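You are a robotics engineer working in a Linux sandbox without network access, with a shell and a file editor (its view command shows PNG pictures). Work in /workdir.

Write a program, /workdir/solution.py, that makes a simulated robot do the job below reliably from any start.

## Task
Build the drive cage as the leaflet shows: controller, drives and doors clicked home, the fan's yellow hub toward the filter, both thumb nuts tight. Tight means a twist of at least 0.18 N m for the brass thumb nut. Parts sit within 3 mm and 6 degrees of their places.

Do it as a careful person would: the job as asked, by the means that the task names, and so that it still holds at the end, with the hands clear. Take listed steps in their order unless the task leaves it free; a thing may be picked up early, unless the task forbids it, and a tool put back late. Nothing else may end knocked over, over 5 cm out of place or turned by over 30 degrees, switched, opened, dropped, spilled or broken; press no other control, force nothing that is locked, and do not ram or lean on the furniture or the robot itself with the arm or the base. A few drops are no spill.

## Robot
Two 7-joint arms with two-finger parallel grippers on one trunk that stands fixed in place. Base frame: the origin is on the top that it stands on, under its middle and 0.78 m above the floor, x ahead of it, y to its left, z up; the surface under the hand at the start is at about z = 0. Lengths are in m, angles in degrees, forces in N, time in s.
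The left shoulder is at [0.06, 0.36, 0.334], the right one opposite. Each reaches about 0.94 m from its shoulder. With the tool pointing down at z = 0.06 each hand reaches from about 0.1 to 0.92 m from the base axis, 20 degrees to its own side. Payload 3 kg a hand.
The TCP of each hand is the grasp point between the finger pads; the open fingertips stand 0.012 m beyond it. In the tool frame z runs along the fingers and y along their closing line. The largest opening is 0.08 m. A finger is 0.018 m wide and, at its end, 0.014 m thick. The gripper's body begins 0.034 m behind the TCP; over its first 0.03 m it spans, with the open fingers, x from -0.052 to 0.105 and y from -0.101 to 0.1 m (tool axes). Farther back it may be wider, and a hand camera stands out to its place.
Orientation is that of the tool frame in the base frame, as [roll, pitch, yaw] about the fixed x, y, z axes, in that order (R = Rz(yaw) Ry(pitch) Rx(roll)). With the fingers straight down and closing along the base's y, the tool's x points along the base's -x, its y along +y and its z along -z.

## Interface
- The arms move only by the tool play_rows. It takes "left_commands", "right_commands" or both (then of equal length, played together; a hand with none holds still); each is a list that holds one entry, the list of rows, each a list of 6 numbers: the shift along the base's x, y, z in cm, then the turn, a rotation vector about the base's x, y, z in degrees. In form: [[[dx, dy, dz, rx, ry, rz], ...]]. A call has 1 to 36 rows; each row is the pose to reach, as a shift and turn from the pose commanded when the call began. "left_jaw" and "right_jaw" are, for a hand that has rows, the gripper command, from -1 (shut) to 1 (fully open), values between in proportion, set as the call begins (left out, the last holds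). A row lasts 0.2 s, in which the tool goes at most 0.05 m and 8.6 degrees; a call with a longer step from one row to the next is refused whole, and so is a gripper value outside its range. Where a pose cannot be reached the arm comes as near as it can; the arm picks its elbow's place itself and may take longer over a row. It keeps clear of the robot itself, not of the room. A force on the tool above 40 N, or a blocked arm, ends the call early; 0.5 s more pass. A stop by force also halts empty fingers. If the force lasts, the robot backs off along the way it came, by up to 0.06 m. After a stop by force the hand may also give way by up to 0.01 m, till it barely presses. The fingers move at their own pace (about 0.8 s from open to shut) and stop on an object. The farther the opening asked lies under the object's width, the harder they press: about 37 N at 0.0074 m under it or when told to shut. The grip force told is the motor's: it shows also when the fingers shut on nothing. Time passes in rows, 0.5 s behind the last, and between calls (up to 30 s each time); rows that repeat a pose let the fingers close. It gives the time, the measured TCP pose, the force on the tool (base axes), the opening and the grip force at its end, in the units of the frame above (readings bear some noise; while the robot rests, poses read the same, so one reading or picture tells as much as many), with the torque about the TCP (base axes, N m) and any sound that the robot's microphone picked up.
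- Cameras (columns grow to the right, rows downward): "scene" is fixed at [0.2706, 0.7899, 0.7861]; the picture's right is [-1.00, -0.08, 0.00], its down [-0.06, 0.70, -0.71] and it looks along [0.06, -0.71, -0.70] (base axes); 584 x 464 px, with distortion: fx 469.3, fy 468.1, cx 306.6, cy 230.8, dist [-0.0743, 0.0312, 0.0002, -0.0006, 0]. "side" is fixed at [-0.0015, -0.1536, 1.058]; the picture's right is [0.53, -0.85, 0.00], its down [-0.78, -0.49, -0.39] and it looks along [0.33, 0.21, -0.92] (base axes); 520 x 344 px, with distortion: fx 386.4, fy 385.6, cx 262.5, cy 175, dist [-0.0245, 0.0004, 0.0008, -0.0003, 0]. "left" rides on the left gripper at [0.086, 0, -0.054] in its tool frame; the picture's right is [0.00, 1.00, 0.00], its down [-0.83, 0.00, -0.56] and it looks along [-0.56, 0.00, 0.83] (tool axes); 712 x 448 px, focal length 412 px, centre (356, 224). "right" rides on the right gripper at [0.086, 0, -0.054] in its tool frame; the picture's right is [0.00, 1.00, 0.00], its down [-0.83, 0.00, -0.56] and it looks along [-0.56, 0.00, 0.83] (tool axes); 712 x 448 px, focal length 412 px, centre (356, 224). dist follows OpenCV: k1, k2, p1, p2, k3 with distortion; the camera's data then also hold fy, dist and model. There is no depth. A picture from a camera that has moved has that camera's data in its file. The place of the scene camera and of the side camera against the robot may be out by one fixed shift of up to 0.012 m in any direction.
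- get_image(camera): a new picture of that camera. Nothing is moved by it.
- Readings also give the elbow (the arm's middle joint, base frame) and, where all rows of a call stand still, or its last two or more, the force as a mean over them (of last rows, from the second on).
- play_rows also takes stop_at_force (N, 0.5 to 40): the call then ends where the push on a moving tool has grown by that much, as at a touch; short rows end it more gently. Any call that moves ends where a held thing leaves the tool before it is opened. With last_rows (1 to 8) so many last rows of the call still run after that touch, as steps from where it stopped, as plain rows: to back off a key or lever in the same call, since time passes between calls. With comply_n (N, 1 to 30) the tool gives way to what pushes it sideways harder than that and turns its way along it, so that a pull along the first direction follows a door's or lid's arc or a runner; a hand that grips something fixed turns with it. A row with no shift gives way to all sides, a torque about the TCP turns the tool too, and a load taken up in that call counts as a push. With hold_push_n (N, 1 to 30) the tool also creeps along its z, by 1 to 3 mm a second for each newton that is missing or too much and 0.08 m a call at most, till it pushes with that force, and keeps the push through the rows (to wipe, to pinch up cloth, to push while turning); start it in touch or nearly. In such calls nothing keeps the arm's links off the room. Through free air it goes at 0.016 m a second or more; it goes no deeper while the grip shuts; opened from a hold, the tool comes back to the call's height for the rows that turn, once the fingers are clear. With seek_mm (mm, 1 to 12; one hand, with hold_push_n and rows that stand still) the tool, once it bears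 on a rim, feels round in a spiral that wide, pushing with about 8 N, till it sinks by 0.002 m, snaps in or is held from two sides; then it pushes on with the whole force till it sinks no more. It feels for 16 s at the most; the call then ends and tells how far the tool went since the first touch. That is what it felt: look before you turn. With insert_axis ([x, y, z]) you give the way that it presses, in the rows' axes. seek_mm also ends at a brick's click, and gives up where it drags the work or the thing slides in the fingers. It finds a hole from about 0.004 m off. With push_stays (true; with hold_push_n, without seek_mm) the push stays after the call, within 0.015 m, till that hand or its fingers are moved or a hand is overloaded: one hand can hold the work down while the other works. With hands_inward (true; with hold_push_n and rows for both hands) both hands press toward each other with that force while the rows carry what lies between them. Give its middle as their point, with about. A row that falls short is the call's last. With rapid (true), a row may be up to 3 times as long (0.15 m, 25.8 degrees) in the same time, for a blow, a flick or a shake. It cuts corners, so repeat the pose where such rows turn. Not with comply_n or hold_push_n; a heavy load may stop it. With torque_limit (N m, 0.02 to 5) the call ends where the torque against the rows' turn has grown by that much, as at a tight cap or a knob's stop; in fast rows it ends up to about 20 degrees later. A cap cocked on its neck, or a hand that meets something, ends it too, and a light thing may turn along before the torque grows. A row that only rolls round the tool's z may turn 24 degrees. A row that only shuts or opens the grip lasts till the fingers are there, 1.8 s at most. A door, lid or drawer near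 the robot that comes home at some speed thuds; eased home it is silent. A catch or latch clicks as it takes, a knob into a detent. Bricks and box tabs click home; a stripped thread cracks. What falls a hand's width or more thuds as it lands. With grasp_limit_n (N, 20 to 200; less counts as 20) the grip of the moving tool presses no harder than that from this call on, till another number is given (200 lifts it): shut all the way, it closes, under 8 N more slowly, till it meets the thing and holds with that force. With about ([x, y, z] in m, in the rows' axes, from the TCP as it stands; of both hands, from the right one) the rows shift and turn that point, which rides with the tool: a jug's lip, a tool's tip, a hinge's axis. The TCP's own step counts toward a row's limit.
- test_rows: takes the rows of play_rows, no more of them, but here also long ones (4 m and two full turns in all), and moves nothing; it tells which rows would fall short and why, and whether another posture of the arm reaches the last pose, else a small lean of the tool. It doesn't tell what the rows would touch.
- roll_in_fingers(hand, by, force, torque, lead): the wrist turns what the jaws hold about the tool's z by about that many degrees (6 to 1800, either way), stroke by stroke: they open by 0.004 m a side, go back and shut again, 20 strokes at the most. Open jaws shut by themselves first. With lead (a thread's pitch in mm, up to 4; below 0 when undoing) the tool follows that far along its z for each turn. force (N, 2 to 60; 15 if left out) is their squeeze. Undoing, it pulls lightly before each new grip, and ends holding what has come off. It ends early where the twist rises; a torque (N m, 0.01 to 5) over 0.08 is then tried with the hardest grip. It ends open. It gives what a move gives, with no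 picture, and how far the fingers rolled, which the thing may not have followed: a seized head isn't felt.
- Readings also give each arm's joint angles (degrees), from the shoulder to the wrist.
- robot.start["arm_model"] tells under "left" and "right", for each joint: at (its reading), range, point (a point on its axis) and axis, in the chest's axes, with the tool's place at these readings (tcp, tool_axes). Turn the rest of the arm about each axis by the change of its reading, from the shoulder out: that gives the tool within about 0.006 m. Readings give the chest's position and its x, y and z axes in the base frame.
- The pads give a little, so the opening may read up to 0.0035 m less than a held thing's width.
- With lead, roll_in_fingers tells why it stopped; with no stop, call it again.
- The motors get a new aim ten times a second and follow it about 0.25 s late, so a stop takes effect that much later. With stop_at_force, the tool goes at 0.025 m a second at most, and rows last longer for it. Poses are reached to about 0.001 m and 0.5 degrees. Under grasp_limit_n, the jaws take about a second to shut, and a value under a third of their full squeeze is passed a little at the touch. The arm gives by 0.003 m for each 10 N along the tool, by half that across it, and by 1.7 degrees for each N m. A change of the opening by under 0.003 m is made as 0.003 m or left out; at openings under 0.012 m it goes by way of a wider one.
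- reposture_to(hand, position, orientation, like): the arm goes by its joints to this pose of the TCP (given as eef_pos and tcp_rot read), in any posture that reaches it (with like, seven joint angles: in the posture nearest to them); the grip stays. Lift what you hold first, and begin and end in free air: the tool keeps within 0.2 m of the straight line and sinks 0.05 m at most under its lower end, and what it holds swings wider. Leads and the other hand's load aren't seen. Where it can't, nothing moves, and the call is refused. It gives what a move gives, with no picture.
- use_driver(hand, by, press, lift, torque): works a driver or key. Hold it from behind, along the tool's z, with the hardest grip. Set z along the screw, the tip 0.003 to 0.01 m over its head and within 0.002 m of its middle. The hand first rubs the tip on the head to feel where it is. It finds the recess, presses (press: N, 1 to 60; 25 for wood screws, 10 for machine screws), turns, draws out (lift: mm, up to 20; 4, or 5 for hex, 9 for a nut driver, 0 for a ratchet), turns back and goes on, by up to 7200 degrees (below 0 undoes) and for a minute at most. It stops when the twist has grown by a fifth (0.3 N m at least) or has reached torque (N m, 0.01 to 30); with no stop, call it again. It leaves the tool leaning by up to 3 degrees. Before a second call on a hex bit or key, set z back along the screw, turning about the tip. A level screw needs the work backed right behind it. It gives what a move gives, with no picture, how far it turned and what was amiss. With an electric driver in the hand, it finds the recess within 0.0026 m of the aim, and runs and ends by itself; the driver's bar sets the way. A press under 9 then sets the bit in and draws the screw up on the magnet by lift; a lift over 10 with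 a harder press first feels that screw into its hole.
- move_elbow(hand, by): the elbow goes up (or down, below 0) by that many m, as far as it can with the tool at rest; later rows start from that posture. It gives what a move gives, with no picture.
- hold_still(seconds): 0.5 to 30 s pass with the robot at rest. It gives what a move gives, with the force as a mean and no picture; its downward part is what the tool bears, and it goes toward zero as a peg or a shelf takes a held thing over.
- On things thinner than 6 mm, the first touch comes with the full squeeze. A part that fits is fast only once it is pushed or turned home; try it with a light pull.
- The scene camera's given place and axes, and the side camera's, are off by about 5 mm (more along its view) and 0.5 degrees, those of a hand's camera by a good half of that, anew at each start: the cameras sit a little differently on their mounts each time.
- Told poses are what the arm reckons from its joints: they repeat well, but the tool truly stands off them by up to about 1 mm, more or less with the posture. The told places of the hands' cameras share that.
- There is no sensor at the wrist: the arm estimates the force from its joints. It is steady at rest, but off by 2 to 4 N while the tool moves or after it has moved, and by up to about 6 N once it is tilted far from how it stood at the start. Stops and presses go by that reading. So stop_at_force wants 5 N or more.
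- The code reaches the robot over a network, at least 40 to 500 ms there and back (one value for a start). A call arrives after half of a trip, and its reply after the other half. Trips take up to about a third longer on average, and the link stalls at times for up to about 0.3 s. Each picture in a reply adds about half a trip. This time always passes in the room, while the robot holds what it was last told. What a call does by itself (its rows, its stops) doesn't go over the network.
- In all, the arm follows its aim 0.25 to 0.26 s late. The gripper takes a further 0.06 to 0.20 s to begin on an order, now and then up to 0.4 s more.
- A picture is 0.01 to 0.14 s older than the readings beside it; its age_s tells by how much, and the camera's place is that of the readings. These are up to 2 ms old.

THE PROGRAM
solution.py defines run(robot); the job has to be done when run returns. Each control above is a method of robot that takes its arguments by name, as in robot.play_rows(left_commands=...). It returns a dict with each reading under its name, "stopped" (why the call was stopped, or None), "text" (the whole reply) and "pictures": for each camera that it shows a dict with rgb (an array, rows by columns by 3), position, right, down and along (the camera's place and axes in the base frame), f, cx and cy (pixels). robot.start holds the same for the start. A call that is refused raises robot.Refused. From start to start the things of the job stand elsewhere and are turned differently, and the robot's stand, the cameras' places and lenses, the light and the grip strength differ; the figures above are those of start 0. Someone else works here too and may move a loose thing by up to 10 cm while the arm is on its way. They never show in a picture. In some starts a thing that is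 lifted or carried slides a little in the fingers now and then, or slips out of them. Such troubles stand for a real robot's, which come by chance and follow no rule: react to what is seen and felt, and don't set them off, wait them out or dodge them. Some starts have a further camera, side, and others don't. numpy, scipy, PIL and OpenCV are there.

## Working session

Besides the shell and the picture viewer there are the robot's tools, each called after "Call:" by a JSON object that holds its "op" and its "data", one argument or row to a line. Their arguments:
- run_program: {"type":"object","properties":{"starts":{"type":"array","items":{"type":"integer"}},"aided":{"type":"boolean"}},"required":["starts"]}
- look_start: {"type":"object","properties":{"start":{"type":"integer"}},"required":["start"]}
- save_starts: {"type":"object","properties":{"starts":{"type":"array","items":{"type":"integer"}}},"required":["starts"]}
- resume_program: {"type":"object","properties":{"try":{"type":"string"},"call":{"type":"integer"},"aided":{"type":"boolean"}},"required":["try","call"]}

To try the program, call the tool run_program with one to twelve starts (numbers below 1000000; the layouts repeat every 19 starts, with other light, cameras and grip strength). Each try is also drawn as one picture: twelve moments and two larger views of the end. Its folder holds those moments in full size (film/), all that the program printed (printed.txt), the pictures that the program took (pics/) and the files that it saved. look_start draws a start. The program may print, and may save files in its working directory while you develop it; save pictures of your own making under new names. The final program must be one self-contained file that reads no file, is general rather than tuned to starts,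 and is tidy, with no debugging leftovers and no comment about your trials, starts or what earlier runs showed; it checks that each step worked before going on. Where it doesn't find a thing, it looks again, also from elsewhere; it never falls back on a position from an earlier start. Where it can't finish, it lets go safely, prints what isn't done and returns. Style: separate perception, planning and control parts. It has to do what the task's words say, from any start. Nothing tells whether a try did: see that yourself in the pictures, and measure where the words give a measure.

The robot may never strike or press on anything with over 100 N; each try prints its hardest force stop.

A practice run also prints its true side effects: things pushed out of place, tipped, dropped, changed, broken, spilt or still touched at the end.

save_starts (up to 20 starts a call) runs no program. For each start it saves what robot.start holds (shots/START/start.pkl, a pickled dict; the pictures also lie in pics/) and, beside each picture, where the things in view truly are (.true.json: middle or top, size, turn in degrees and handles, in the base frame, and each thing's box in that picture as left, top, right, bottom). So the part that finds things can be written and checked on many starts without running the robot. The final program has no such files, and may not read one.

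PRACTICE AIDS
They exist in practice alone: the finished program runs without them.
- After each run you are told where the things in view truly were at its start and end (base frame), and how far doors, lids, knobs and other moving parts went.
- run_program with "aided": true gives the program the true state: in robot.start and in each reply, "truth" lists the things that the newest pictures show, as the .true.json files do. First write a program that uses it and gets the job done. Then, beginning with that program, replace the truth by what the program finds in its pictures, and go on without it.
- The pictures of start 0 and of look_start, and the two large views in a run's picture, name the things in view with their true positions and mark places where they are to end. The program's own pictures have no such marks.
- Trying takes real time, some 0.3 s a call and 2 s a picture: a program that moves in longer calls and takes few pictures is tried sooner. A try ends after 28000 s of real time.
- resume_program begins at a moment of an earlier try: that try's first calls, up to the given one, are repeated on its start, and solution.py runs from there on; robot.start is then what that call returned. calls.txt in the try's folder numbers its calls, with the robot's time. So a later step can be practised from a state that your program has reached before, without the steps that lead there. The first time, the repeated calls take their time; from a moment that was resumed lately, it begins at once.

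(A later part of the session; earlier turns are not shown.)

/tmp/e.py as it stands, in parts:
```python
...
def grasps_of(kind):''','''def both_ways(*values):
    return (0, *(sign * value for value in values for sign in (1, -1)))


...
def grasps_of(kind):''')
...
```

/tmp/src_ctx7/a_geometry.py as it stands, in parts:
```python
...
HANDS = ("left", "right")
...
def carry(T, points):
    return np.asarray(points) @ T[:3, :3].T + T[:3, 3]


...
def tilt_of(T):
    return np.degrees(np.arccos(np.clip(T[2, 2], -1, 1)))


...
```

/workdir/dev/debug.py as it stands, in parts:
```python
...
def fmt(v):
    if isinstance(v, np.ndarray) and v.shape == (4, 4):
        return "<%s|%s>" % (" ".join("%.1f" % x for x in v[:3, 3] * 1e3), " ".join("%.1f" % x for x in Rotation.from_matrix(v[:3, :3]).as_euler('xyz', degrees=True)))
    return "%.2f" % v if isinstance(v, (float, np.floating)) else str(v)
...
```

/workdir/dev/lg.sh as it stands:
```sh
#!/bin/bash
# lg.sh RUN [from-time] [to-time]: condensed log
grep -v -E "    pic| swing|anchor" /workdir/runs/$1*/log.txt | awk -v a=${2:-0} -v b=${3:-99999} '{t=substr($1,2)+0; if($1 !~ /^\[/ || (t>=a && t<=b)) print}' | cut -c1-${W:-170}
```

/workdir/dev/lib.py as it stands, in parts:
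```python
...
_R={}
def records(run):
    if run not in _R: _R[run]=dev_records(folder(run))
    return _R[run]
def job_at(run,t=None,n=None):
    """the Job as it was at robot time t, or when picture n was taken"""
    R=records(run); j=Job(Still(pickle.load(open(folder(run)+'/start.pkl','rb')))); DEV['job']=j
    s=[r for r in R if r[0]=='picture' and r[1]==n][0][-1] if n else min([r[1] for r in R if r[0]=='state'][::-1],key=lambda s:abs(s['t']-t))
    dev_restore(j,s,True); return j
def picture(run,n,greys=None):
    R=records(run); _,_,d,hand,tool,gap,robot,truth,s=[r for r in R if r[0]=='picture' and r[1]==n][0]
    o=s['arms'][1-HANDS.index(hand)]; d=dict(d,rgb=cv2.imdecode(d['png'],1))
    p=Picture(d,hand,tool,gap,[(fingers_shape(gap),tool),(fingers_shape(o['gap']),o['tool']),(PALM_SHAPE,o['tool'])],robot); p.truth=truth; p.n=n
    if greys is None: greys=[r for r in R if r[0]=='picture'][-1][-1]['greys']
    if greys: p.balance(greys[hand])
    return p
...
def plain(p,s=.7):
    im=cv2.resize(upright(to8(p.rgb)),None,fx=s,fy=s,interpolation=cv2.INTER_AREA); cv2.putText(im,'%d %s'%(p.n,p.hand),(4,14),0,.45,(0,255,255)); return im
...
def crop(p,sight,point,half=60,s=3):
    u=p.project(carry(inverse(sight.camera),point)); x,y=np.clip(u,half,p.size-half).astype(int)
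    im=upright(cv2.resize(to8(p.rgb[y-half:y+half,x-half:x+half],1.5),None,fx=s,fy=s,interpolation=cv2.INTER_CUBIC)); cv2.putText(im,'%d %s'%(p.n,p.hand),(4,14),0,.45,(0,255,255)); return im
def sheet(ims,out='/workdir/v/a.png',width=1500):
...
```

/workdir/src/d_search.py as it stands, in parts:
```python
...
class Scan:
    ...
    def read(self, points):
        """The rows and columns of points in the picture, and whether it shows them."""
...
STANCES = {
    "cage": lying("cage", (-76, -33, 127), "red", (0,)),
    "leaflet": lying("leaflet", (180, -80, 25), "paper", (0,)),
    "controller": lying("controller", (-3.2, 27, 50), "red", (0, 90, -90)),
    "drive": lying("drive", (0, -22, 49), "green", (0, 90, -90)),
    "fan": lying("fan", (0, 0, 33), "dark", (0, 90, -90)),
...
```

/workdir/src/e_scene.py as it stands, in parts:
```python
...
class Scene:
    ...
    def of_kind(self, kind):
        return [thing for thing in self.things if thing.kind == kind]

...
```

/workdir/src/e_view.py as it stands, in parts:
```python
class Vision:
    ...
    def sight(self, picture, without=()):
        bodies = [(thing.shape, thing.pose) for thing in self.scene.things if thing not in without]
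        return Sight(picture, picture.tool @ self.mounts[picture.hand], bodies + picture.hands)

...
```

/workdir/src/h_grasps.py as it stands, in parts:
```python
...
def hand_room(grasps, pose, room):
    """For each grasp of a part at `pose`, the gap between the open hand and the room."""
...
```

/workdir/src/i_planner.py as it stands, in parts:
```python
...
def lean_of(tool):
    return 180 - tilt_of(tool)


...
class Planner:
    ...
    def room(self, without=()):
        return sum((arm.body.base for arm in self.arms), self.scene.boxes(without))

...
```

```bash
cd /workdir && cat dev/lib.py
```

```text
import glob, pickle, json, sys, os, time, tempfile
for _f in sorted(glob.glob('/workdir/src/*.py')): exec(compile(open(_f).read(), _f, 'exec'), globals())
_cwd=os.getcwd(); os.chdir(tempfile.mkdtemp()); exec(compile(open('/workdir/dev/debug.py').read(),'debug','exec'),globals()); os.chdir(_cwd)
DEV['log']=sys.stdout
def log_before(): pass
class Still:
    class Refused(Exception): pass
    def __init__(s,start): s.start=start
def folder(run): return sorted(glob.glob('/workdir/runs/%s*'%run))[0]
_R={}
def records(run):
    if run not in _R: _R[run]=dev_records(folder(run))
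    return _R[run]
def job_at(run,t=None,n=None):
    """the Job as it was at robot time t, or when picture n was taken"""
    R=records(run); j=Job(Still(pickle.load(open(folder(run)+'/start.pkl','rb')))); DEV['job']=j
    s=[r for r in R if r[0]=='picture' and r[1]==n][0][-1] if n else min([r[1] for r in R if r[0]=='state'][::-1],key=lambda s:abs(s['t']-t))
    dev_restore(j,s,True); return j
def picture(run,n,greys=None):
    R=records(run); _,_,d,hand,tool,gap,robot,truth,s=[r for r in R if r[0]=='picture' and r[1]==n][0]
    o=s['arms'][1-HANDS.index(hand)]; d=dict(d,rgb=cv2.imdecode(d['png'],1))
    p=Picture(d,hand,tool,gap,[(fingers_shape(gap),tool),(fingers_shape(o['gap']),o['tool']),(PALM_SHAPE,o['tool'])],robot); p.truth=truth; p.n=n
    if greys is None: greys=[r for r in R if r[0]=='picture'][-1][-1]['greys']
    if greys: p.balance(greys[hand])
    return p
def upright(im): return cv2.rotate(im,cv2.ROTATE_180)
def to8(rgb,gamma=1.4): return np.ascontiguousarray((255*np.clip(rgb/255,0,1)**(1/gamma)).astype(np.uint8)[...,::-1])
def plain(p,s=.7):
    im=cv2.resize(upright(to8(p.rgb)),None,fx=s,fy=s,interpolation=cv2.INTER_AREA); cv2.putText(im,'%d %s'%(p.n,p.hand),(4,14),0,.45,(0,255,255)); return im
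def show(outlines,poses,s=2,crop=True,pad=20):
    o=outlines[0]; im=cv2.resize(to8(o.sight.picture.rgb,1.5),None,fx=s,fy=s,interpolation=cv2.INTER_CUBIC); al=[]
    for o,T in zip(outlines,poses):
        px=o.pixels(T); m=o.matched(T); al.append(px)
        for u,g in zip((px+.5)*s-.5,m): cv2.circle(im,tuple(np.round(u*8).astype(int)),8,(0,255,255) if g else (255,0,255),-1,cv2.LINE_AA,3)
    al=np.vstack(al)
    if crop and len(al):
        lo=np.maximum((al.min(0)-pad)*s,0).astype(int); hi=((al.max(0)+pad)*s).astype(int); im=im[lo[1]:hi[1],lo[0]:hi[0]]
    return upright(im)
def crop(p,sight,point,half=60,s=3):
    u=p.project(carry(inverse(sight.camera),point)); x,y=np.clip(u,half,p.size-half).astype(int)
    im=upright(cv2.resize(to8(p.rgb[y-half:y+half,x-half:x+half],1.5),None,fx=s,fy=s,interpolation=cv2.INTER_CUBIC)); cv2.putText(im,'%d %s'%(p.n,p.hand),(4,14),0,.45,(0,255,255)); return im
def sheet(ims,out='/workdir/v/a.png',width=1500):
    rows=[];cur=[];w=0
    for i in ims:
        if w+i.shape[1]>width and cur: rows.append(cur);cur=[];w=0
        cur.append(i[:,:width]);w+=i.shape[1]
    rows.append(cur); R=[]; width=max(sum(i.shape[1] for i in r) for r in rows)
    for r in rows:
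        H=max(i.shape[0] for i in r); x=np.hstack([cv2.copyMakeBorder(i,0,H-i.shape[0],0,0,0) for i in r]); R.append(cv2.copyMakeBorder(x,0,0,0,width-x.shape[1],0))
    if os.path.exists(out): os.remove(out)
    cv2.imwrite(out,np.vstack(R))
def draw_boxes(im,B,proj,col=(0,255,255)):
    sg=np.array(list(itertools.product((-1,1),repeat=3)))
    for c,A,h in zip(B.centres,B.axes,B.halves):
        X=c+(sg*h)@A.T
        for i in range(8):
            for j in range(i):
                if np.abs(sg[i]-sg[j]).sum()==2:
                    u,ok=proj(X[i]+np.linspace(0,1,8)[:,None]*(X[j]-X[i])); u=u[ok]
                    if len(u)>1: cv2.polylines(im,[np.round(u).astype(np.int32)],False,col,1,cv2.LINE_AA)
def ortho_sheet(sc,things,res=.0025):
    x,y=np.meshgrid(np.arange(.9,-.08,-res),np.arange(.8,-.7,-res),indexing='ij'); X=np.stack([x,y,0*x],-1); im=np.zeros(x.shape+(3,),np.uint8); best=np.full(x.shape,9.)
    for s in sc:
        p=s.sight.picture; l=carry(s.to_camera,X); px=p.project(l); at,seen=s.read(X); ok=p.shows(px)&(s.reach[at]>0); d=np.linalg.norm(X[...,:2]-s.sight.camera[:2,3],axis=-1); m=ok&(d<best); best[m]=d[m]
        im[m]=np.clip(p.rgb[at][m]*1.3,0,255)[:,::-1]
    for t in things:
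        c=carry(t.pose,t.shape.corners); u=np.c_[(.8-c[:,1])/res,(.9-c[:,0])/res].astype(np.int32); cv2.polylines(im,[cv2.convexHull(u)],True,(255,0,255),1); cv2.putText(im,'%s%.2f'%(t.kind[:2],t.merit),tuple(int(w) for w in u.min(0)),0,.38,(0,255,255))
    return im

def match_truth(things,truth):
    out=[]; seen=[]
    for t in truth:
        if t['name'] in TRUE_NAMES.values() and not any(o['name']==t['name'] and np.allclose(o['centre'],t['centre'],atol=.003) for o in seen): seen.append(t)
    left=list(seen)
    for th in things:
        if th.kind not in TRUE_NAMES: continue
        c=[t for t in left if t['name']==TRUE_NAMES[th.kind] and np.linalg.norm(th.pose[:3,3]-t['centre'])<.008]
        if c: left.remove(c[0]); out.append('%s%.2f'%(th.kind[:2],th.merit))
        else: out.append('FALSE-%s%.2f(%d,%d,%d|%d)'%(th.kind,th.merit,*(th.pose[:3,3]*1e3),tilt_of(th.pose)))
    return ' '.join(out+['MISS-%s(%d,%d,%d|%d)'%(t['name'].split()[-1],*(np.array(t['centre'])*1e3),t['tilt']) for t in left])
def survey_state(run):
    """job after calibration, with the survey's pictures"""
    R=records(run); P=[r for r in R if r[0]=='picture']
    lines=open(folder(run)+'/log.txt').read().split('mount left')[0]; n=lines.count('    pic ')
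    j=job_at(run,n=n); ps=[picture(run,i+1,j.vision.greys) for i in range(n)]
    for a in j.arms:
        own=[p for p in ps[:8] if p.hand==a.hand][:4]
        j.vision.told[a.hand]=a.mount; f=j.vision.fingers[a.hand]=copy.copy(own[0]); f.rgb=np.mean([p.rgb for p in own],axis=0)
    k=lines.split('extent')[0].count('    pic ')
    j.vision.calibrate(ps[k:]); _R.clear()
    return j,ps
```

```bash
cd /workdir && cat > /tmp/t1.py <<'EOF'
exec(open('/workdir/dev/lib.py').read())
for run,t in (('032_start3',195),('032_start7',191)):
    j=job_at(run,t=t); P=j.planner
    th=j.scene.of_kind('controller')[0]; print(fmt(th.pose), th.facing_known, tilt_of(th.pose), th.pose[:3,0])
    G=[g for g in grasps_of('controller') if lean_of(th.pose@g.hold)<48]
    print(len(G), {g.family for g in G})
    gaps=hand_room(G,th.pose,P.room([th])); print(np.sort(gaps)[::-1][:10]*1e3)
    for g,gap in zip(G,gaps):
        if g.family[2] in (75,-75) and g.family[3]==0: print(fmt(g.hold), g.family, '%.1f'%(gap*1e3), '%.2f'%g.cost)
    print(carry(th.pose,th.shape.corners)[:,2].min())
    print([ (s.tilt, fmt(s.pose)) for s in STANCES['controller']])
EOF
OMP_NUM_THREADS=1 python3 /tmp/t1.py
```

```text
<545.2 373.5 4.0|-176.4 89.9 7.5> True 90.08548896660733 [ 0.  0. -1.]
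76 {('y', (-35, 35), -66, 0, 0), ('y', (-35, 35), -66, 180, 0), ('y', (-35, 35), -75, 180, 0), ('y', (-35, 35), -75, 0, 0)}
[ 0.37  0.37 -0.35 -0.35 -0.63 -0.63 -1.35 -1.35 -1.63 -1.63]
<-10.0 0.0 46.0|180.0 75.0 180.0> ('y', (-35, 35), -75, 0, 0) 0.4 1.08
<-9.0 0.0 46.0|180.0 75.0 180.0> ('y', (-35, 35), -75, 0, 0) -0.6 1.05
<-8.0 0.0 46.0|180.0 75.0 180.0> ('y', (-35, 35), -75, 0, 0) -1.6 1.00
<-7.0 0.0 46.0|180.0 75.0 180.0> ('y', (-35, 35), -75, 0, 0) -2.6 0.96
<-6.0 0.0 46.0|180.0 75.0 180.0> ('y', (-35, 35), -75, 0, 0) -3.6 0.99
<-5.0 0.0 46.0|180.0 75.0 180.0> ('y', (-35, 35), -75, 0, 0) -4.6 0.95
<-4.0 0.0 46.0|180.0 75.0 180.0> ('y', (-35, 35), -75, 0, 0) -5.6 0.98
<-3.0 0.0 46.0|180.0 75.0 180.0> ('y', (-35, 35), -75, 0, 0) -6.6 1.00
<-2.0 0.0 46.0|180.0 75.0 180.0> ('y', (-35, 35), -75, 0, 0) -7.6 1.01
<-1.0 0.0 46.0|180.0 75.0 180.0> ('y', (-35, 35), -75, 0, 0) -8.6 1.07
<0.0 0.0 46.0|180.0 75.0 180.0> ('y', (-35, 35), -75, 0, 0) -9.6 1.10
<1.0 0.0 46.0|180.0 75.0 180.0> ('y', (-35, 35), -75, 0, 0) -10.6 1.16
<2.0 0.0 46.0|180.0 75.0 180.0> ('y', (-35, 35), -75, 0, 0) -11.6 1.26
<3.0 0.0 46.0|180.0 75.0 180.0> ('y', (-35, 35), -75, 0, 0) -12.6 1.30
<4.0 0.0 46.0|180.0 75.0 180.0> ('y', (-35, 35), -75, 0, 0) -13.6 1.37
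<5.0 0.0 46.0|180.0 75.0 180.0> ('y', (-35, 35), -75, 0, 0) -14.6 1.45
<6.0 0.0 46.0|180.0 75.0 180.0> ('y', (-35, 35), -75, 0, 0) -15.6 1.50
<7.0 0.0 46.0|180.0 75.0 180.0> ('y', (-35, 35), -75, 0, 0) -16.6 1.59
<8.0 0.0 46.0|180.0 75.0 180.0> ('y', (-35, 35), -75, 0, 0) -17.6 1.64
-6.092427515653684e-05
[(np.float64(0.0), '<0.0 0.0 55.0|0.0 0.0 0.0>'), (np.float64(90.0), '<0.0 0.0 4.0|-0.0 90.0 0.0>'), (np.float64(90.0), '<0.0 0.0 4.0|0.0 -90.0 0.0>')]
<474.8 221.4 4.0|102.6 90.0 -140.5> True 90.0050839099892 [-0. -0. -1.]
76 {('y', (-35, 35), -66, 0, 0), ('y', (-35, 35), -66, 180, 0), ('y', (-35, 35), -75, 180, 0), ('y', (-35, 35), -75, 0, 0)}
[ 0.4   0.4  -0.32 -0.32 -0.6  -0.6  -1.32 -1.32 -1.6  -1.6 ]
<-10.0 0.0 46.0|180.0 75.0 180.0> ('y', (-35, 35), -75, 0, 0) 0.4 1.08
<-9.0 0.0 46.0|180.0 75.0 180.0> ('y', (-35, 35), -75, 0, 0) -0.6 1.05
<-8.0 0.0 46.0|180.0 75.0 180.0> ('y', (-35, 35), -75, 0, 0) -1.6 1.00
<-7.0 0.0 46.0|180.0 75.0 180.0> ('y', (-35, 35), -75, 0, 0) -2.6 0.96
<-6.0 0.0 46.0|180.0 75.0 180.0> ('y', (-35, 35), -75, 0, 0) -3.6 0.99
<-5.0 0.0 46.0|180.0 75.0 180.0> ('y', (-35, 35), -75, 0, 0) -4.6 0.95
<-4.0 0.0 46.0|180.0 75.0 180.0> ('y', (-35, 35), -75, 0, 0) -5.6 0.98
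<-3.0 0.0 46.0|180.0 75.0 180.0> ('y', (-35, 35), -75, 0, 0) -6.6 1.00
<-2.0 0.0 46.0|180.0 75.0 180.0> ('y', (-35, 35), -75, 0, 0) -7.6 1.01
<-1.0 0.0 46.0|180.0 75.0 180.0> ('y', (-35, 35), -75, 0, 0) -8.6 1.07
<0.0 0.0 46.0|180.0 75.0 180.0> ('y', (-35, 35), -75, 0, 0) -9.6 1.10
<1.0 0.0 46.0|180.0 75.0 180.0> ('y', (-35, 35), -75, 0, 0) -10.6 1.16
<2.0 0.0 46.0|180.0 75.0 180.0> ('y', (-35, 35), -75, 0, 0) -11.6 1.26
<3.0 0.0 46.0|180.0 75.0 180.0> ('y', (-35, 35), -75, 0, 0) -12.6 1.30
<4.0 0.0 46.0|180.0 75.0 180.0> ('y', (-35, 35), -75, 0, 0) -13.6 1.37
<5.0 0.0 46.0|180.0 75.0 180.0> ('y', (-35, 35), -75, 0, 0) -14.6 1.45
<6.0 0.0 46.0|180.0 75.0 180.0> ('y', (-35, 35), -75, 0, 0) -15.6 1.50
<7.0 0.0 46.0|180.0 75.0 180.0> ('y', (-35, 35), -75, 0, 0) -16.6 1.59
<8.0 0.0 46.0|180.0 75.0 180.0> ('y', (-35, 35), -75, 0, 0) -17.6 1.64
-2.2178163027777344e-05
[(np.float64(0.0), '<0.0 0.0 55.0|0.0 0.0 0.0>'), (np.float64(90.0), '<0.0 0.0 4.0|-0.0 90.0 0.0>'), (np.float64(90.0), '<0.0 0.0 4.0|0.0 -90.0 0.0>')]
```

```bash
cd /workdir && cat src/g_clearance.py | sed -n 1,40p; cat > /tmp/t2.py <<'EOF'
exec(open('/workdir/dev/lib.py').read())
ims=[]
for run in ('032_start3','032_start7'):
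    R=records(run); ns=[r[1] for r in R if r[0]=='picture']
    for n in ns[-4:-1]:
        p=picture(run,n); j=job_at(run,n=n); th=(j.scene.of_kind('controller')+j.scene.lost)[0]
        tr=[t for t in p.truth if t['name']=='controller board']
        if tr: ims.append(crop(p,j.vision.sight(p),np.array(tr[0]['centre']),half=110,s=2)); print(tr[0])
sheet(ims)
EOF
OMP_NUM_THREADS=1 python3 /tmp/t2.py
```

```text
PALM = Boxes.spanning((pm(22), pm(103), (-62, -34)), (pm(31), pm(103), (-100, -62)), (pm(30), pm(92), (-152, -100)),
                      ((-52, -20), pm(19), (-88, -46)), ((71, 113), pm(15), (-88, -45)), ((20, 75), pm(11), (-95, -56)),
                      (pm(45), pm(45), (-160, -98))).grown(3)


def finger_boxes(opening):
    face = opening / MM / 2
    return Boxes.spanning(*[(pm(width), (s * (face + inner), s * (face + outer)), span) for s in (-1, 1)
                            for width, inner, outer, span in ((9.2, 0, 14, (-6.5, 12.2)), (10, 2, 17, (-11, -6.5)),
                                                              (10.5, 2, 21.5, (-17, -11)), (10.5, 2, 26, (-36, -17)))])


def hand_boxes(opening):
    return PALM + finger_boxes(opening)


ROLLING = Boxes.spanning((pm(110), pm(110), (-100, -34)))  # the room that the hand sweeps as it rolls
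PALM_SHAPE = Shape([Solid(corners / MM, "finger", plain=True) for corners in PALM.grown(-2).corners()])


class ArmBody:
    """The links of an arm as boxes, each with its margin."""

    def __init__(self, linkage):
        self.linkage = linkage
        points, axes = linkage.points, linkage.axes
        upward = axes[2] * np.sign(axes[2] @ (points[3] - points[0]))
        forward = axes[4] * np.sign(axes[4] @ (points[4] - points[3]))

        along = linkage.tool[:3, 2]
        knuckle = points[6] + along * ((points[4] - points[6]) @ along)

        def link(index, origin, y, z, rounding, *spans):
            pose = frame(origin, np.c_[np.cross(y, z), y, z])
            return index, Boxes.spanning(*spans, rounding=rounding).grown(8).at(pose)

        self.links = [
            link(0, points[0], axes[1], np.array([0, 0, 1.0]), 35, (pm(56), pm(130), pm(56)), (pm(56), pm(105), (-140, 0))),
{'name': 'controller board', 'centre': [0.545, 0.374, 0.004], 'size': [0.008, 0.07, 0.11], 'yaw': -3.0, 'tilt': 90, 'foot_top_z': [0.0, 0.008]}
{'name': 'controller board', 'centre': [0.545, 0.374, 0.004], 'size': [0.008, 0.07, 0.11], 'yaw': -3.0, 'tilt': 90, 'foot_top_z': [0.0, 0.008]}
{'name': 'controller board', 'centre': [0.545, 0.374, 0.004], 'size': [0.008, 0.07, 0.11], 'yaw': -3.0, 'tilt': 90, 'foot_top_z': [0.0, 0.008]}
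{'name': 'controller board', 'centre': [0.475, 0.22, 0.004], 'size': [0.008, 0.07, 0.11], 'yaw': -63.0, 'tilt': 90, 'foot_top_z': [0.0, 0.008]}
{'name': 'controller board', 'centre': [0.475, 0.22, 0.004], 'size': [0.008, 0.07, 0.11], 'yaw': -63.0, 'tilt': 90, 'foot_top_z': [0.0, 0.008]}
{'name': 'controller board', 'centre': [0.475, 0.22, 0.004], 'size': [0.008, 0.07, 0.11], 'yaw': -63.0, 'tilt': 90, 'foot_top_z': [0.0, 0.008]}
```

View /workdir/v/a.png

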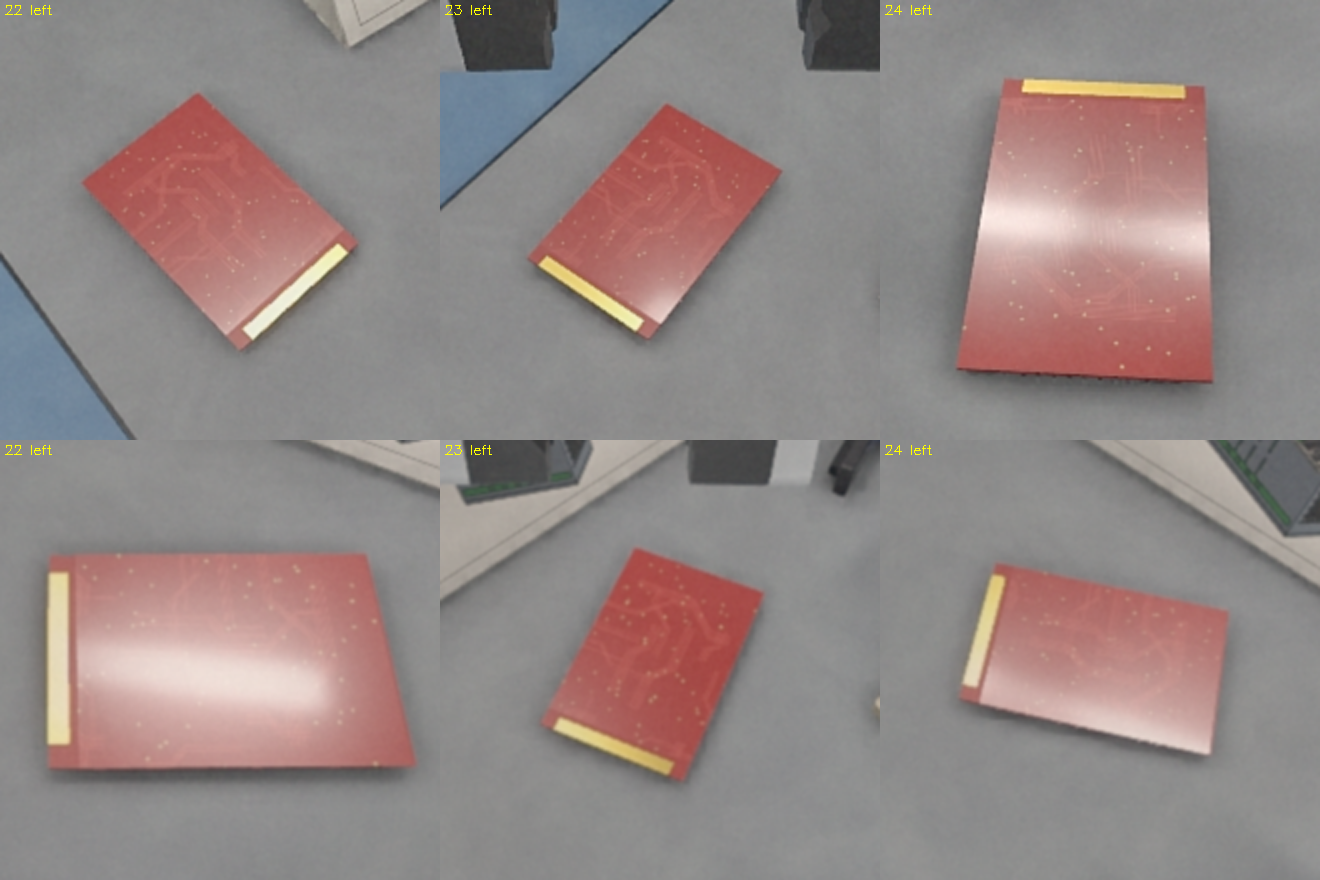

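```bash
cd /workdir && W=220 dev/lg.sh 032_start9 1000 | grep -v -E "roll  |truth" | cut -c1-200 | awk '/fill nut/{c++} c<1 || c>4' | tail -32; tail -25 runs/032_start9/calls.txt | cut -c1-250 | head -16
```

```text
[2282 1201]    ! play_rows  {'right hand out of reach, approached as far as the arm can': 'row 9 (row 9: joint 7 at its end (1 is at the shoulder); short by 0.005 m and 3.0 degrees)'} [ 0.9  0.3 -1.3]
[2282 1201] TROUBLE the right arm fell short
[2282 1201] === fill nut 100.00
[2284 1202]    ! play_rows  {'right hand out of reach, approached as far as the arm can': "row 2 (row 2: the arm would meet the robot's body; short by 0.013 m and 0.0 degrees)"} [ 1.   0.2 -1. ] [ 1.9
[2284 1202] TROUBLE the right arm fell short
[2284 1202] === fill nut 100.00
[2287 1202]    ! play_rows  {'right hand out of reach, approached as far as the arm can': 'row 2 (row 2: joint 7 at its end (1 is at the shoulder); short by 0.018 m and 0.0 degrees)'} [ 0.9  0.2 -1.1]
[2287 1202] TROUBLE the right arm fell short
[2287 1202] === fill nut 100.00
[2289 1202]    ! play_rows  {'right hand out of reach, approached as far as the arm can': 'row 2 (row 2: joint 7 at its end (1 is at the shoulder); short by 0.018 m and 0.0 degrees)'} [ 1.   0.3 -1. ]
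[2289 1202] TROUBLE the right arm fell short
[2289 1202] === fill nut 100.00
[2291 1203]    ! play_rows  {'right hand out of reach, approached as far as the arm can': 'row 2 (row 2: joint 7 at its end (1 is at the shoulder); short by 0.018 m and 0.0 degrees)'} [ 0.9  0.3 -1. ]
[2291 1203] TROUBLE the right arm fell short
[2291 1203] === fill nut 100.00
[2293 1203]    ! play_rows  {'right hand out of reach, approached as far as the arm can': 'row 2 (row 2: joint 7 at its end (1 is at the shoulder); short by 0.018 m and 0.0 degrees)'} [ 1.   0.3 -1. ]
[2293 1203] TROUBLE the right arm fell short
[2293 1203] === fill nut 100.00
[2295 1204]    ! play_rows  {'right hand out of reach, approached as far as the arm can': 'row 2 (row 2: joint 7 at its end (1 is at the shoulder); short by 0.018 m and 0.0 degrees)'} [ 1.   0.2 -1.2]
[2295 1204] TROUBLE the right arm fell short
[2295 1204] === fill nut 100.00
[2298 1204]    ! play_rows  {'right hand out of reach, approached as far as the arm can': 'row 2 (row 2: joint 7 at its end (1 is at the shoulder); short by 0.018 m and 0.0 degrees)'} [ 1.   0.2 -0.9]
[2298 1204] TROUBLE the right arm fell short
[2298 1204] === fill nut 100.00
[2300 1205]    ! play_rows  {'right hand out of reach, approached as far as the arm can': 'row 2 (row 2: joint 7 at its end (1 is at the shoulder); short by 0.018 m and 0.0 degrees)'} [ 1.   0.2 -1.2]
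[2300 1205] TROUBLE the right arm fell short
[2300 1205] === fill nut 100.00
[2302 1205]    ! play_rows  {'right hand out of reach, approached as far as the arm can': 'row 2 (row 2: joint 7 at its end (1 is at the shoulder); short by 0.018 m and 0.0 degrees)'} [ 0.9  0.3 -1. ]
[2302 1205] TROUBLE the right arm fell short
[2304 1206]    ! play_rows  {'right hand out of reach, approached as far as the arm can': 'row 2 (row 2: joint 7 at its end (1 is at the shoulder); short by 0.018 m and 0.0 degrees)'} [ 1.1  0.2 -1. ]
[2306 1206]    ! play_rows  {'right hand out of reach, approached as far as the arm can': 'row 2 (row 2: joint 7 at its end (1 is at the shoulder); short by 0.018 m and 0.0 degrees)'} [ 1.   0.2 -1.1]
[2308 1207]    ! play_rows  {'right hand out of reach, approached as far as the arm can': 'row 2 (row 2: joint 7 at its end (1 is at the shoulder); short by 0.018 m and 0.0 degrees)'} [ 0.9  0.3 -1.2]
867 2282.3 s play_rows
868 2283.5 s play_rows
869 2284.5 s play_rows
870 2285.7 s play_rows
871 2286.6 s play_rows
872 2287.8 s play_rows
873 2288.8 s play_rows
874 2290.0 s play_rows
875 2291.0 s play_rows
876 2292.2 s play_rows
877 2293.2 s play_rows
878 2294.4 s play_rows
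879 2295.4 s play_rows
880 2296.6 s play_rows
881 2297.6 s play_rows
882 2298.8 s play_rows
```

```bash
cd /workdir && W=200 dev/lg.sh 032_start9 300 1200 | grep -B14 -A4 -E "TROUBLE" | grep -v truth | cut -c1-170 | head -90
```

```text
[456 359] pick door right <433.3 -225.0 10.9|163.9 -89.9 100.9> hold <8.0 -18.0 13.0|-180.0 70.0 0.0> 0.04
[467 362] track door 1.00 163 <0.1 0.0 0.5|0.1 0.1 0.0>
[470 364] track door 0.85 314 <-0.0 0.1 -0.0|0.0 -0.0 -0.0>
[476 365]  grip 31.00 32.00 [ 2.  -0.7  0.7]
[479 367]  held 0.87 173 <-0.5 0.4 0.2|0.1 -1.4 -0.8>
[479 369] set down <510.0 -310.0 11.0|180.0 -90.0 0.0>
[492 373] pick door right <510.0 -310.0 11.0|180.0 -90.0 0.0> hold <4.0 -18.0 12.0|180.0 -80.0 180.0> 0.04
[498 375] track door 0.84 153 <-0.0 0.3 0.1|-0.3 -0.0 0.0>
[504 379] track door 0.43 155 <0.0 -0.0 0.0|-0.0 -0.0 0.0>
[504 380] track door 0.17 31 <0.0 -1.2 -12.5|-4.6 0.0 -0.1>
[504 380] TROUBLE it isn't where it was
[504 380] === fill door -50.00
[519 387] found door 0.71 <454.1 -295.1 10.8|-155.0 -88.8 -32.3>
[519 387] track door 0.96 370 <0.2 0.0 0.0|0.0 1.0 -0.5>
[519 389] pick door right <454.1 -295.2 11.0|-146.2 -90.0 -41.1> hold <5.0 -18.0 13.0|180.0 -70.0 180.0> 0.04
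--
[691 469] track door 0.88 156 <-0.7 0.5 0.4|-0.4 -0.0 -0.4>
[695 470] track door 0.82 291 <-0.1 0.1 -0.0|-0.1 -0.0 0.1>
[700 471]  grip 31.00 32.00 [-0.8  2.4 -1.1]
[712 476]  observer <299.7 -54.0 326.2|-179.9 20.6 -70.1>
[712 478]  held 0.85 246 <-0.7 -0.6 -0.6|0.9 -0.9 -0.5>
[717 482]  held 0.57 92 <-0.3 0.1 -0.3|0.1 -0.3 -0.1>
[717 482]  miss 0.66 <0.3 0.3 -0.1|0.1 -0.3 -0.2>
[720 486]    ! play_rows stopped in row 4 (left hand): FORCE (line)  [-0.7  1.3 -0.1] [ 2.2 -2.3 -0.1]
[720 486]  lowered 4.15 0.00 [-0.7  1.3 -0.1]
[722 487]  lowered 3.85 0.00 [-1.4  3.4  8.5]
[723 487] TROUBLE it caught on the way in
[723 487] === fill door -26.00
[732 491]  observer <319.4 -108.8 365.6|-179.8 20.8 -69.9>
[732 493]  held 0.90 246 <0.2 -0.0 0.5|0.2 0.5 -0.2>
[737 497]  held 0.59 93 <-0.3 -0.0 -0.2|0.1 -0.3 0.1>
[737 497]  miss 1.64 <0.8 1.1 -0.2|0.4 -0.6 -0.3>
[740 498]    ! play_rows stopped in row 4 (left hand): FORCE (line)  [-1.   1.3  1.6] [ 1.1 -2.8 -1.5]
[740 498]  lowered 4.88 0.00 [-1.   1.3  1.6]
[742 499]  lowered 4.33 0.00 [-3.6  4.5  9.4]
[743 499] TROUBLE it caught on the way in
[743 499] === fill door -26.00
[754 504] put away <390.0 140.0 14.2|180.0 0.0 135.0>
[760 507]    ! play_rows stopped in row 24 (left hand): FORCE (line)  [1.4 0.6 0.5] [ 1.  -1.  -0.5]
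[768 514] found door 0.76 <378.1 126.4 13.5|1.3 -34.9 134.5>
```

```bash
cd /workdir && W=260 grep -v "    pic" runs/032_start9/log.txt | awk '{t=substr($1,2)+0; if(t>=2236 && t<=2283) print}' | cut -c1-260; cat > /tmp/t1.py <<'EOF'
exec(open('/workdir/dev/lib.py').read())
R=records('032_start9')
for r in R:
    if r[0]=='state' and 2255<r[1]['t']<2288: a=r[1]['arms'][1]; print('%.1f'%r[1]['t'],a['q'],fmt(a['tool']),fmt(a['aim']),a['gap'])
j=job_at('032_start9',t=2284); print(j.arms[1].linkage.limits.T if hasattr(j.arms[1].linkage,'limits') else j.arms[1].linkage.__dict__.keys())
EOF
OMP_NUM_THREADS=1 python3 /tmp/t1.py; sed -n 1,108p src/f_kinematics.py | sed -n 45,108p
```

```text
[2238 1171]  anchor left 0.11 4 <-0.0 -0.0 -0.0|0.0 0.0 -0.0>
[2238 1171]  anchor right 0.76 66 <-0.1 0.3 0.4|-0.0 0.0 -0.0>
[2238 1171]  check (0.7546965947411839, 50) <-0.1 -0.3 0.0|-0.7 0.1 0.0>
[2238 1171]       truth nut err [ 0.1 -0.2 -0.4] yaw 117.0 tilt 0
[2238 1171] === fill nut 100.00
[2238 1181] pick nut right <463.9 -175.1 6.4|0.0 -0.0 -2.2> hold <0.0 0.0 9.5|-180.0 10.0 -150.0> 0.04
[2253 1183]  swing right 0.32
[2253 1184] track nut 0.94 73 <-0.3 0.1 0.1|-0.1 0.0 -1.3>
[2253 1184]       truth nut err [-0.4 -0.  -0.5] yaw 111.0 tilt 0
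[2259 1186] track nut 0.89 139 <0.1 0.1 0.1|-0.0 0.1 -1.3>
[2259 1186]       truth nut err [-0.3  0.1 -0.4] yaw 111.0 tilt 0
[2261 1197] pick nut right <463.7 -174.9 6.6|-0.0 0.1 -2.2> hold <-0.0 -0.0 9.5|179.9 -10.0 95.0> 0.04
[2275 1199]  swing right 1.80
[2275 1200] track nut 0.96 56 <0.0 -0.3 -0.1|0.1 -0.1 2.7>
[2275 1200]       truth nut err [-0.3 -0.1 -0.5] yaw 111.0 tilt 0
[2282 1201]    ! play_rows  {'right hand out of reach, approached as far as the arm can': 'row 9 (row 9: joint 7 at its end (1 is at the shoulder); short by 0.005 m and 3.0 degrees)'} [ 0.9  0.3 -1.3] [ 1.5 -1.   0. ]
[2282 1201] TROUBLE the right arm fell short
[2282 1201] === fill nut 100.00
2258.8 [ 20.7  14.2   3.4 154.9  -0.8   0.9  -3.2] <454.8 -178.8 70.3|179.9 10.1 -152.1> <455.2 -179.5 70.2|-180.0 10.0 -152.2> 0.0406
2261.4 [ 18.5 -10.4   6.5 155.4   4.3  24.9  -6.6] <455.1 -178.8 203.8|179.9 10.1 -152.1> <455.2 -179.5 203.6|-180.0 10.0 -152.2> 0.0406
2275.0 [ 20.7  -7.3  -1.7 150.6  16.4  35.   93. ] <465.2 -206.0 196.7|-180.0 -10.0 92.7> <465.3 -206.8 197.2|180.0 -10.0 92.8> 0.0406
2282.3 [-66.1 -51.1 100.3 148.4  85.5  47.3 118.6] <457.2 -191.0 108.5|179.9 -9.9 28.7> <457.2 -191.0 108.5|179.9 -9.9 28.7> 0.0406
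2283.5 [-66.1 -51.1 100.3 148.4  85.5  47.3 118.6] <457.3 -190.9 108.5|179.9 -9.9 28.7> <457.2 -191.0 108.5|179.9 -9.9 28.7> 0.0406
2284.5 [-63.8 -58.7  97.4 148.5  88.1  54.7 118.9] <457.2 -190.6 115.0|179.9 -9.9 28.7> <457.2 -190.6 115.0|179.9 -9.9 28.7> 0.0406
2285.7 [-63.8 -58.7  97.4 148.5  88.1  54.7 118.8] <457.2 -190.6 115.0|179.9 -9.9 28.7> <457.2 -190.6 115.0|179.9 -9.9 28.7> 0.0406
2286.6 [-63.8 -58.7  97.4 148.5  88.1  54.7 118.8] <457.3 -190.6 115.0|179.9 -9.9 28.7> <457.3 -190.6 115.0|179.9 -9.9 28.7> 0.0406
2287.8 [-63.8 -58.7  97.4 148.5  88.1  54.7 118.8] <457.3 -190.6 115.0|179.9 -9.9 28.7> <457.3 -190.6 115.0|179.9 -9.9 28.7> 0.0406
dict_keys(['zero', 'range', 'points', 'axes', 'tool', 'cross', 'shoulder'])
            for _ in range(5):
                tools, points, axes = self.state(q)
                turns = np.cross(tools[:, :3, :3], goal[:3, :3], axisa=1, axisb=0).sum(1) / 2
                errors = np.c_[goal[:3, 3] - tools[:, :3, 3], turns][..., None]
                if np.abs(errors).max(initial=0) < 5e-4:
                    break
                rates = np.concatenate([np.cross(axes, tools[:, None, :3, 3] - points), axes], 2)
                q = q + np.degrees(rates @ np.linalg.solve(rates.transpose(0, 2, 1) @ rates + 1e-5 * np.eye(6), errors))[..., 0]
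            good = (np.abs(errors).max((1, 2)) < 2e-3) & (self.leeway(q) > 3) & (np.abs(q - paths[:, -1]).max(1) < 35)
            paths = np.concatenate([paths, q[:, None]], 1)[good]
        return paths

    def postures(self, goal):
        """All postures for a tool pose, found for a row of angles of the last joint; the easiest first."""
        shoulder, elbow, wrist = self.points[0], self.points[3], self.points[4]
        last = np.radians(np.arange(self.range[6, 0] + 6, self.range[6, 1] - 5, 4.0) - self.zero[6])
        moved = goal @ inverse(self.tool)
        undo = self.spin(6, -last)
        sixth = moved[:3, :3] @ undo
        centre = carry(moved, self.points[6] + undo @ (wrist - self.points[6]))
        upper, fore = (v - self.axes[3] * (v @ self.axes[3]) for v in (shoulder - elbow, wrist - elbow))
        cosine = (upper @ upper + fore @ fore - np.sum((centre - shoulder) ** 2, 1)) / (
            2 * np.linalg.norm(upper) * np.linalg.norm(fore))
        folded = self.angle_about(3, fore, upper)
        bend = folded - np.sign(folded) * np.arccos(np.clip(cosine, -1, 1))
        seen_from_wrist = np.einsum("nba,nb->na", sixth, shoulder - centre)
        seen_from_forearm = elbow - wrist + self.spin(3, -bend) @ (shoulder - elbow)
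        found = []
        for wrist_side, shoulder_side in itertools.product((-1, 1), repeat=2):
            q5, q6, wrist_fits = self.two_turns(4, 5, seen_from_wrist, seen_from_forearm, wrist_side)
            third = sixth @ self.spin(5, -q6) @ self.spin(4, -q5) @ self.spin(3, -bend)
            q1, q2, _ = self.two_turns(0, 1, np.tile(self.axes[2], (len(last), 1)), third @ self.axes[2], shoulder_side)
            rest = self.spin(1, -q2) @ self.spin(0, -q1) @ third
            q3 = self.angle_about(2, self.axes[3], rest @ self.axes[3])
            q = self.zero + np.degrees(np.c_[q1, q2, q3, bend, q5, q6, last])
            q = (q - self.range.mean(1) + 180) % 360 - 180 + self.range.mean(1)
            found.append(q[wrist_fits & (np.abs(cosine) < 1) & (self.leeway(q) > 4)])
        found = np.vstack(found)
        return found[np.argsort(self.strain(found))] if len(found) else found

    def spin(self, joint, angles):
        angles, cross = angles[:, None, None], self.cross[joint]
        return np.eye(3) + np.sin(angles) * cross + (1 - np.cos(angles)) * (cross @ cross)

    def angle_about(self, joint, a, b):
        axis = self.axes[joint]
        return np.arctan2(np.cross(a, b) @ axis, np.sum(a * b, -1) - (a @ axis) * (b @ axis))

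    def two_turns(self, outer, inner, a, b, side):
        """The angles of two joints at right angles that turn the vectors a into b."""
        u, v = self.axes[outer], self.axes[inner]
        rest = np.sum(a * a, 1) - (b @ u) ** 2 - (a @ v) ** 2
        between = np.outer(b @ u, u) + np.outer(a @ v, v) + side * np.outer(np.sqrt(np.abs(rest)), np.cross(u, v))
        return self.angle_about(outer, between, b), self.angle_about(inner, a, between), rest > 0

    def strain(self, q):
        """How awkward postures are: a swung-out elbow, a twisted wrist, joints near their limits."""
        axes = self.state(q)[2]
        near = np.maximum(0, 1 - np.minimum(q - self.range[:, 0], self.range[:, 1] - q) / [30, 30, 30, 12, 30, 25, 30])
        return 1.5 * np.abs(axes[:, 3, 2]) + np.abs(q[:, 2]) / 200 + np.abs(q[:, 4]) / 300 + 2 * np.sum(near ** 2, 1)

    def leeway(self, q):
        """Degrees from the nearest joint limit."""
        return np.minimum(q - self.range[:, 0], self.range[:, 1] - q).min(-1)
```

```bash
cd /workdir && cat > /tmp/t2.py <<'EOF'
exec(open('/workdir/dev/lib.py').read())
ims=[]; have=set()
for run in ('032_start4','032_start8','032_start9','032_start10'):
    R=records(run)
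    for r in R:
        if r[0]!='picture': continue
        s=r[-1]; o=s['arms'][1-HANDS.index(r[3])]
        if o['load'] is None: continue
        kind,pose=s['things'][o['load']][:2]
        if kind in ('nut','bar') or (kind,r[3]) in have or pose[2,3]<0.2 and kind not in('door','fan'): continue
        have.add((kind,r[3])); p=picture(run,r[1]); j=job_at(run,n=r[1])
        ims.append(crop(p,j.vision.sight(p),pose[:3,3],half=95,s=2))
    _R.clear()
sheet(ims,width=1520)
EOF
OMP_NUM_THREADS=1 python3 /tmp/t2.py
```

```text
(no output)
```

View /workdir/v/a.png

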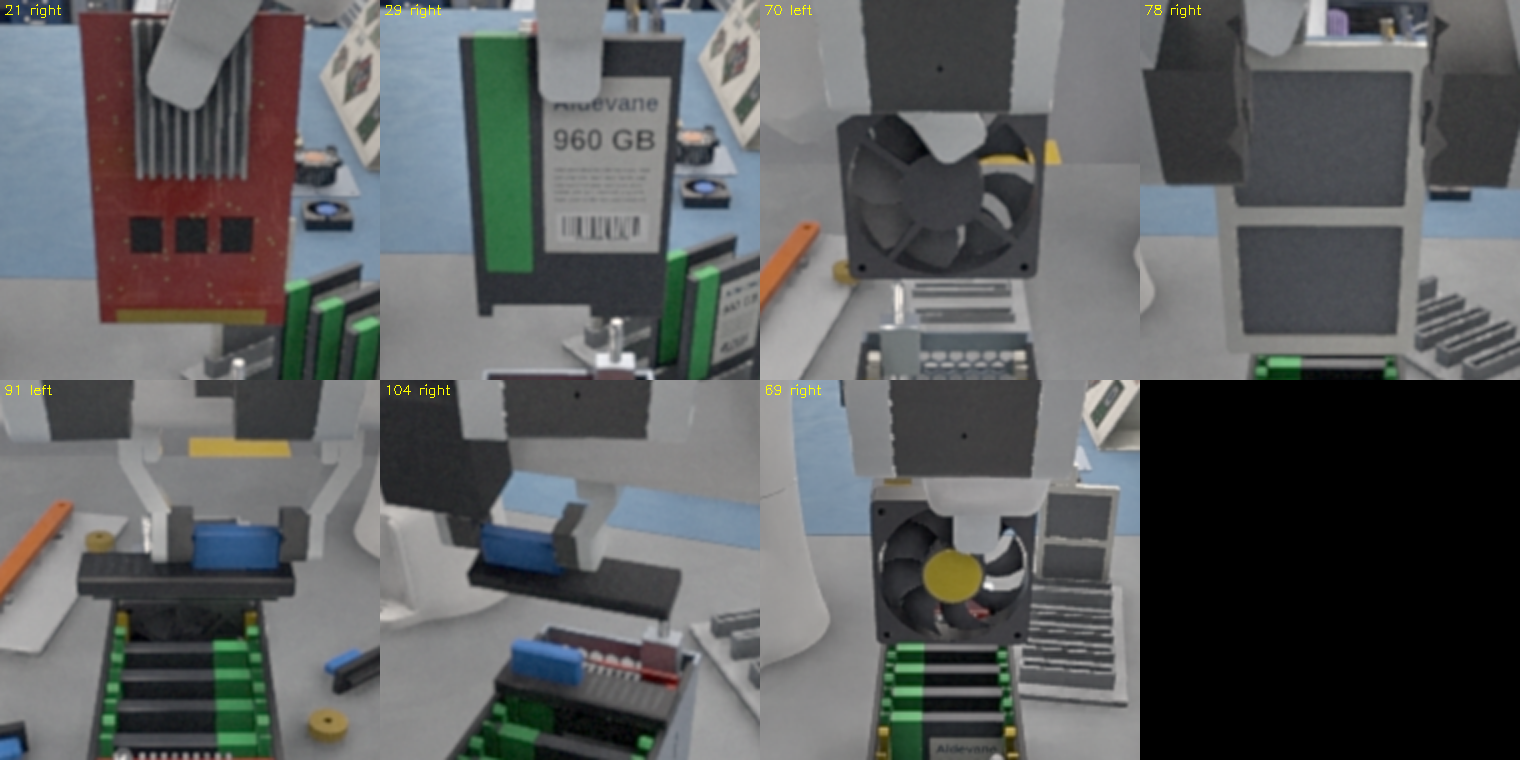

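```bash
cd /workdir && for d in runs/02[3-9]_* runs/03[0-9]_*; do [ -f $d/log.txt ] || continue; awk -v r=$d '/ pick /{k=$4; tp=substr($1,2)} / grip /{tg=substr($1,2)} /left the tool|made out|slid/ && /TROUBLE/{print r, k, "dt", substr($1,2)-tg, substr($0, index($0,"TROUBLE")+8, 60)} / held /{split($0,a,"[<| >]+"); n=split($0,b,"<"); split(b[2],c,"[| >]"); if (c[1]^2+c[2]^2+c[3]^2>16 || c[4]^2+c[5]^2+c[6]^2>36) print r,k,"dt",substr($1,2)-tg,"slide",$4,b[2]}' $d/log.txt; done | sed 's/runs\///' | cut -c1-150
```

```text
027_start0 filter dt 12 slide 0.89 1.0 5.2 0.5|2.9 -0.6 0.5>
027_start0 filter dt 17 slide 0.85 -0.6 -4.4 -0.3|-2.0 0.2 -0.4>
027_start0 door dt 4 slide 0.94 -2.2 0.0 -1.0|0.2 7.8 0.1>
027_start0 door dt 6 the left arm didn't get there: stopped (left hand): the held
027_start7 filter dt 31 slide 0.87 -0.7 5.5 -0.7|0.6 0.6 0.4>
027_start7 filter dt 35 slide 0.70 0.4 -5.5 0.9|2.1 -0.4 -0.3>
028_start1 door dt 18 slide 0.70 1.3 -0.2 -1.2|0.5 9.0 0.1>
028_start1 door dt 23 slide 0.76 -1.1 -0.1 0.9|0.1 -9.3 -0.0>
028_start2 controller dt 1 the left arm was stopped: stopped in row 6 (left hand): the 
028_start3 filter dt 14 slide 0.95 -0.3 -6.1 -2.9|0.0 0.2 -0.2>
028_start3 door dt 41 slide 0.66 -6.4 -2.2 -4.3|-0.5 9.1 -0.0>
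028_start3 door dt 46 slide 0.72 5.2 1.9 4.9|0.5 -8.6 0.3>
028_start4 drive dt 12 slide 0.74 -0.8 5.4 1.5|2.5 0.1 0.1>
028_start4 door dt 4 slide 0.32 -19.0 -0.5 2.3|0.9 5.3 2.0>
028_start4 door dt 4 it can't be made out in the fingers
028_start4 door dt 8 slide 0.34 -19.0 -0.3 2.0|0.9 5.1 2.1>
028_start4 door dt 8 it can't be made out in the fingers
028_start6 fan dt 2 the right arm was stopped: stopped in row 6 (right hand): th
028_start6 filter dt 10 slide 0.86 -0.0 -7.3 -7.3|-0.6 0.3 -0.1>
028_start8 door dt 2 the right arm was stopped: stopped in row 6 (right hand): th
032_start3 controller dt 13 slide 0.40 1.4 11.8 -6.0|22.9 -1.2 0.4>
032_start3 controller dt 13 it can't be made out in the fingers
032_start4 door dt 12 slide 0.64 -7.8 -1.0 -3.5|1.2 9.4 -0.7>
032_start4 door dt 6 the left arm didn't get there: stopped (left hand): the held
032_start8 nut dt 4 the right arm was stopped: stopped in row 4 (right hand): th
```

```bash
cd /workdir && grep -n "pic" runs/032_start3/log.txt | tail -8 | tr '\n' ' '; cat > /tmp/t2.py <<'EOF'
exec(open('/workdir/dev/lib.py').read())
run='032_start3'
for r in records(run):
    if r[0]=='state' and 105<r[1]['t']<140: print('%.1f'%r[1]['t'], r[1]['arms'][0]['gap'], fmt(r[1]['arms'][0]['tool']))
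ims=[plain(picture(run,n),1.0) for n in (20,21)]
sheet(ims,width=1520)
for n in (20,21): print([t for t in picture(run,n).truth if 'contr' in t['name']])
EOF
OMP_NUM_THREADS=1 python3 /tmp/t2.py
```

```text
77:[102 158]     pic 18 left 80:[106 159]     pic 19 left 88:[125 168]     pic 20 left 89:[125 169]     pic 21 right 99:[145 178]     pic 22 left 101:[148 179]     pic 23 left 106:[156 182]     pic 24 left 109:[161 184]     pic 25 left 105.5 0.0183 <386.8 275.9 163.6|-179.2 12.0 35.7>
109.3 0.0183 <379.4 269.9 123.7|-179.9 12.0 35.5>
110.8 0.0183 <377.7 267.7 109.4|-179.9 12.0 35.5>
112.2 0.0074 <377.7 267.7 109.4|-179.9 11.9 35.5>
114.1 0.0012 <376.7 268.2 134.6|-179.8 12.0 35.6>
116.2 0.0008 <376.9 267.3 291.7|-179.9 11.9 35.5>
120.4 0.0008 <377.0 267.2 291.5|-179.9 11.9 35.5>
122.5 0.0008 <296.8 52.0 291.1|-179.6 11.6 0.0>
124.9 0.0008 <297.2 52.5 291.1|-179.7 11.7 0.1>
129.1 0.0008 <297.2 52.4 291.1|-179.7 11.7 0.1>
130.4 0.0008 <297.2 52.4 291.1|-179.7 11.7 0.1>
134.3 0.0008 <548.3 275.1 198.0|179.7 9.0 153.8>
136.1 0.0008 <509.4 334.7 180.6|179.8 -0.1 179.9>
139.3 0.0008 <510.5 334.6 131.5|179.8 -0.2 179.8>
[{'name': 'controller board', 'centre': [0.278, 0.05, 0.229], 'size': [0.008, 0.07, 0.11], 'yaw': -90.0, 'tilt': 24, 'foot_top_z': [0.164, 0.293]}]
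[{'name': 'controller board', 'centre': [0.278, 0.05, 0.229], 'size': [0.008, 0.07, 0.11], 'yaw': -90.0, 'tilt': 24, 'foot_top_z': [0.164, 0.293]}]
```

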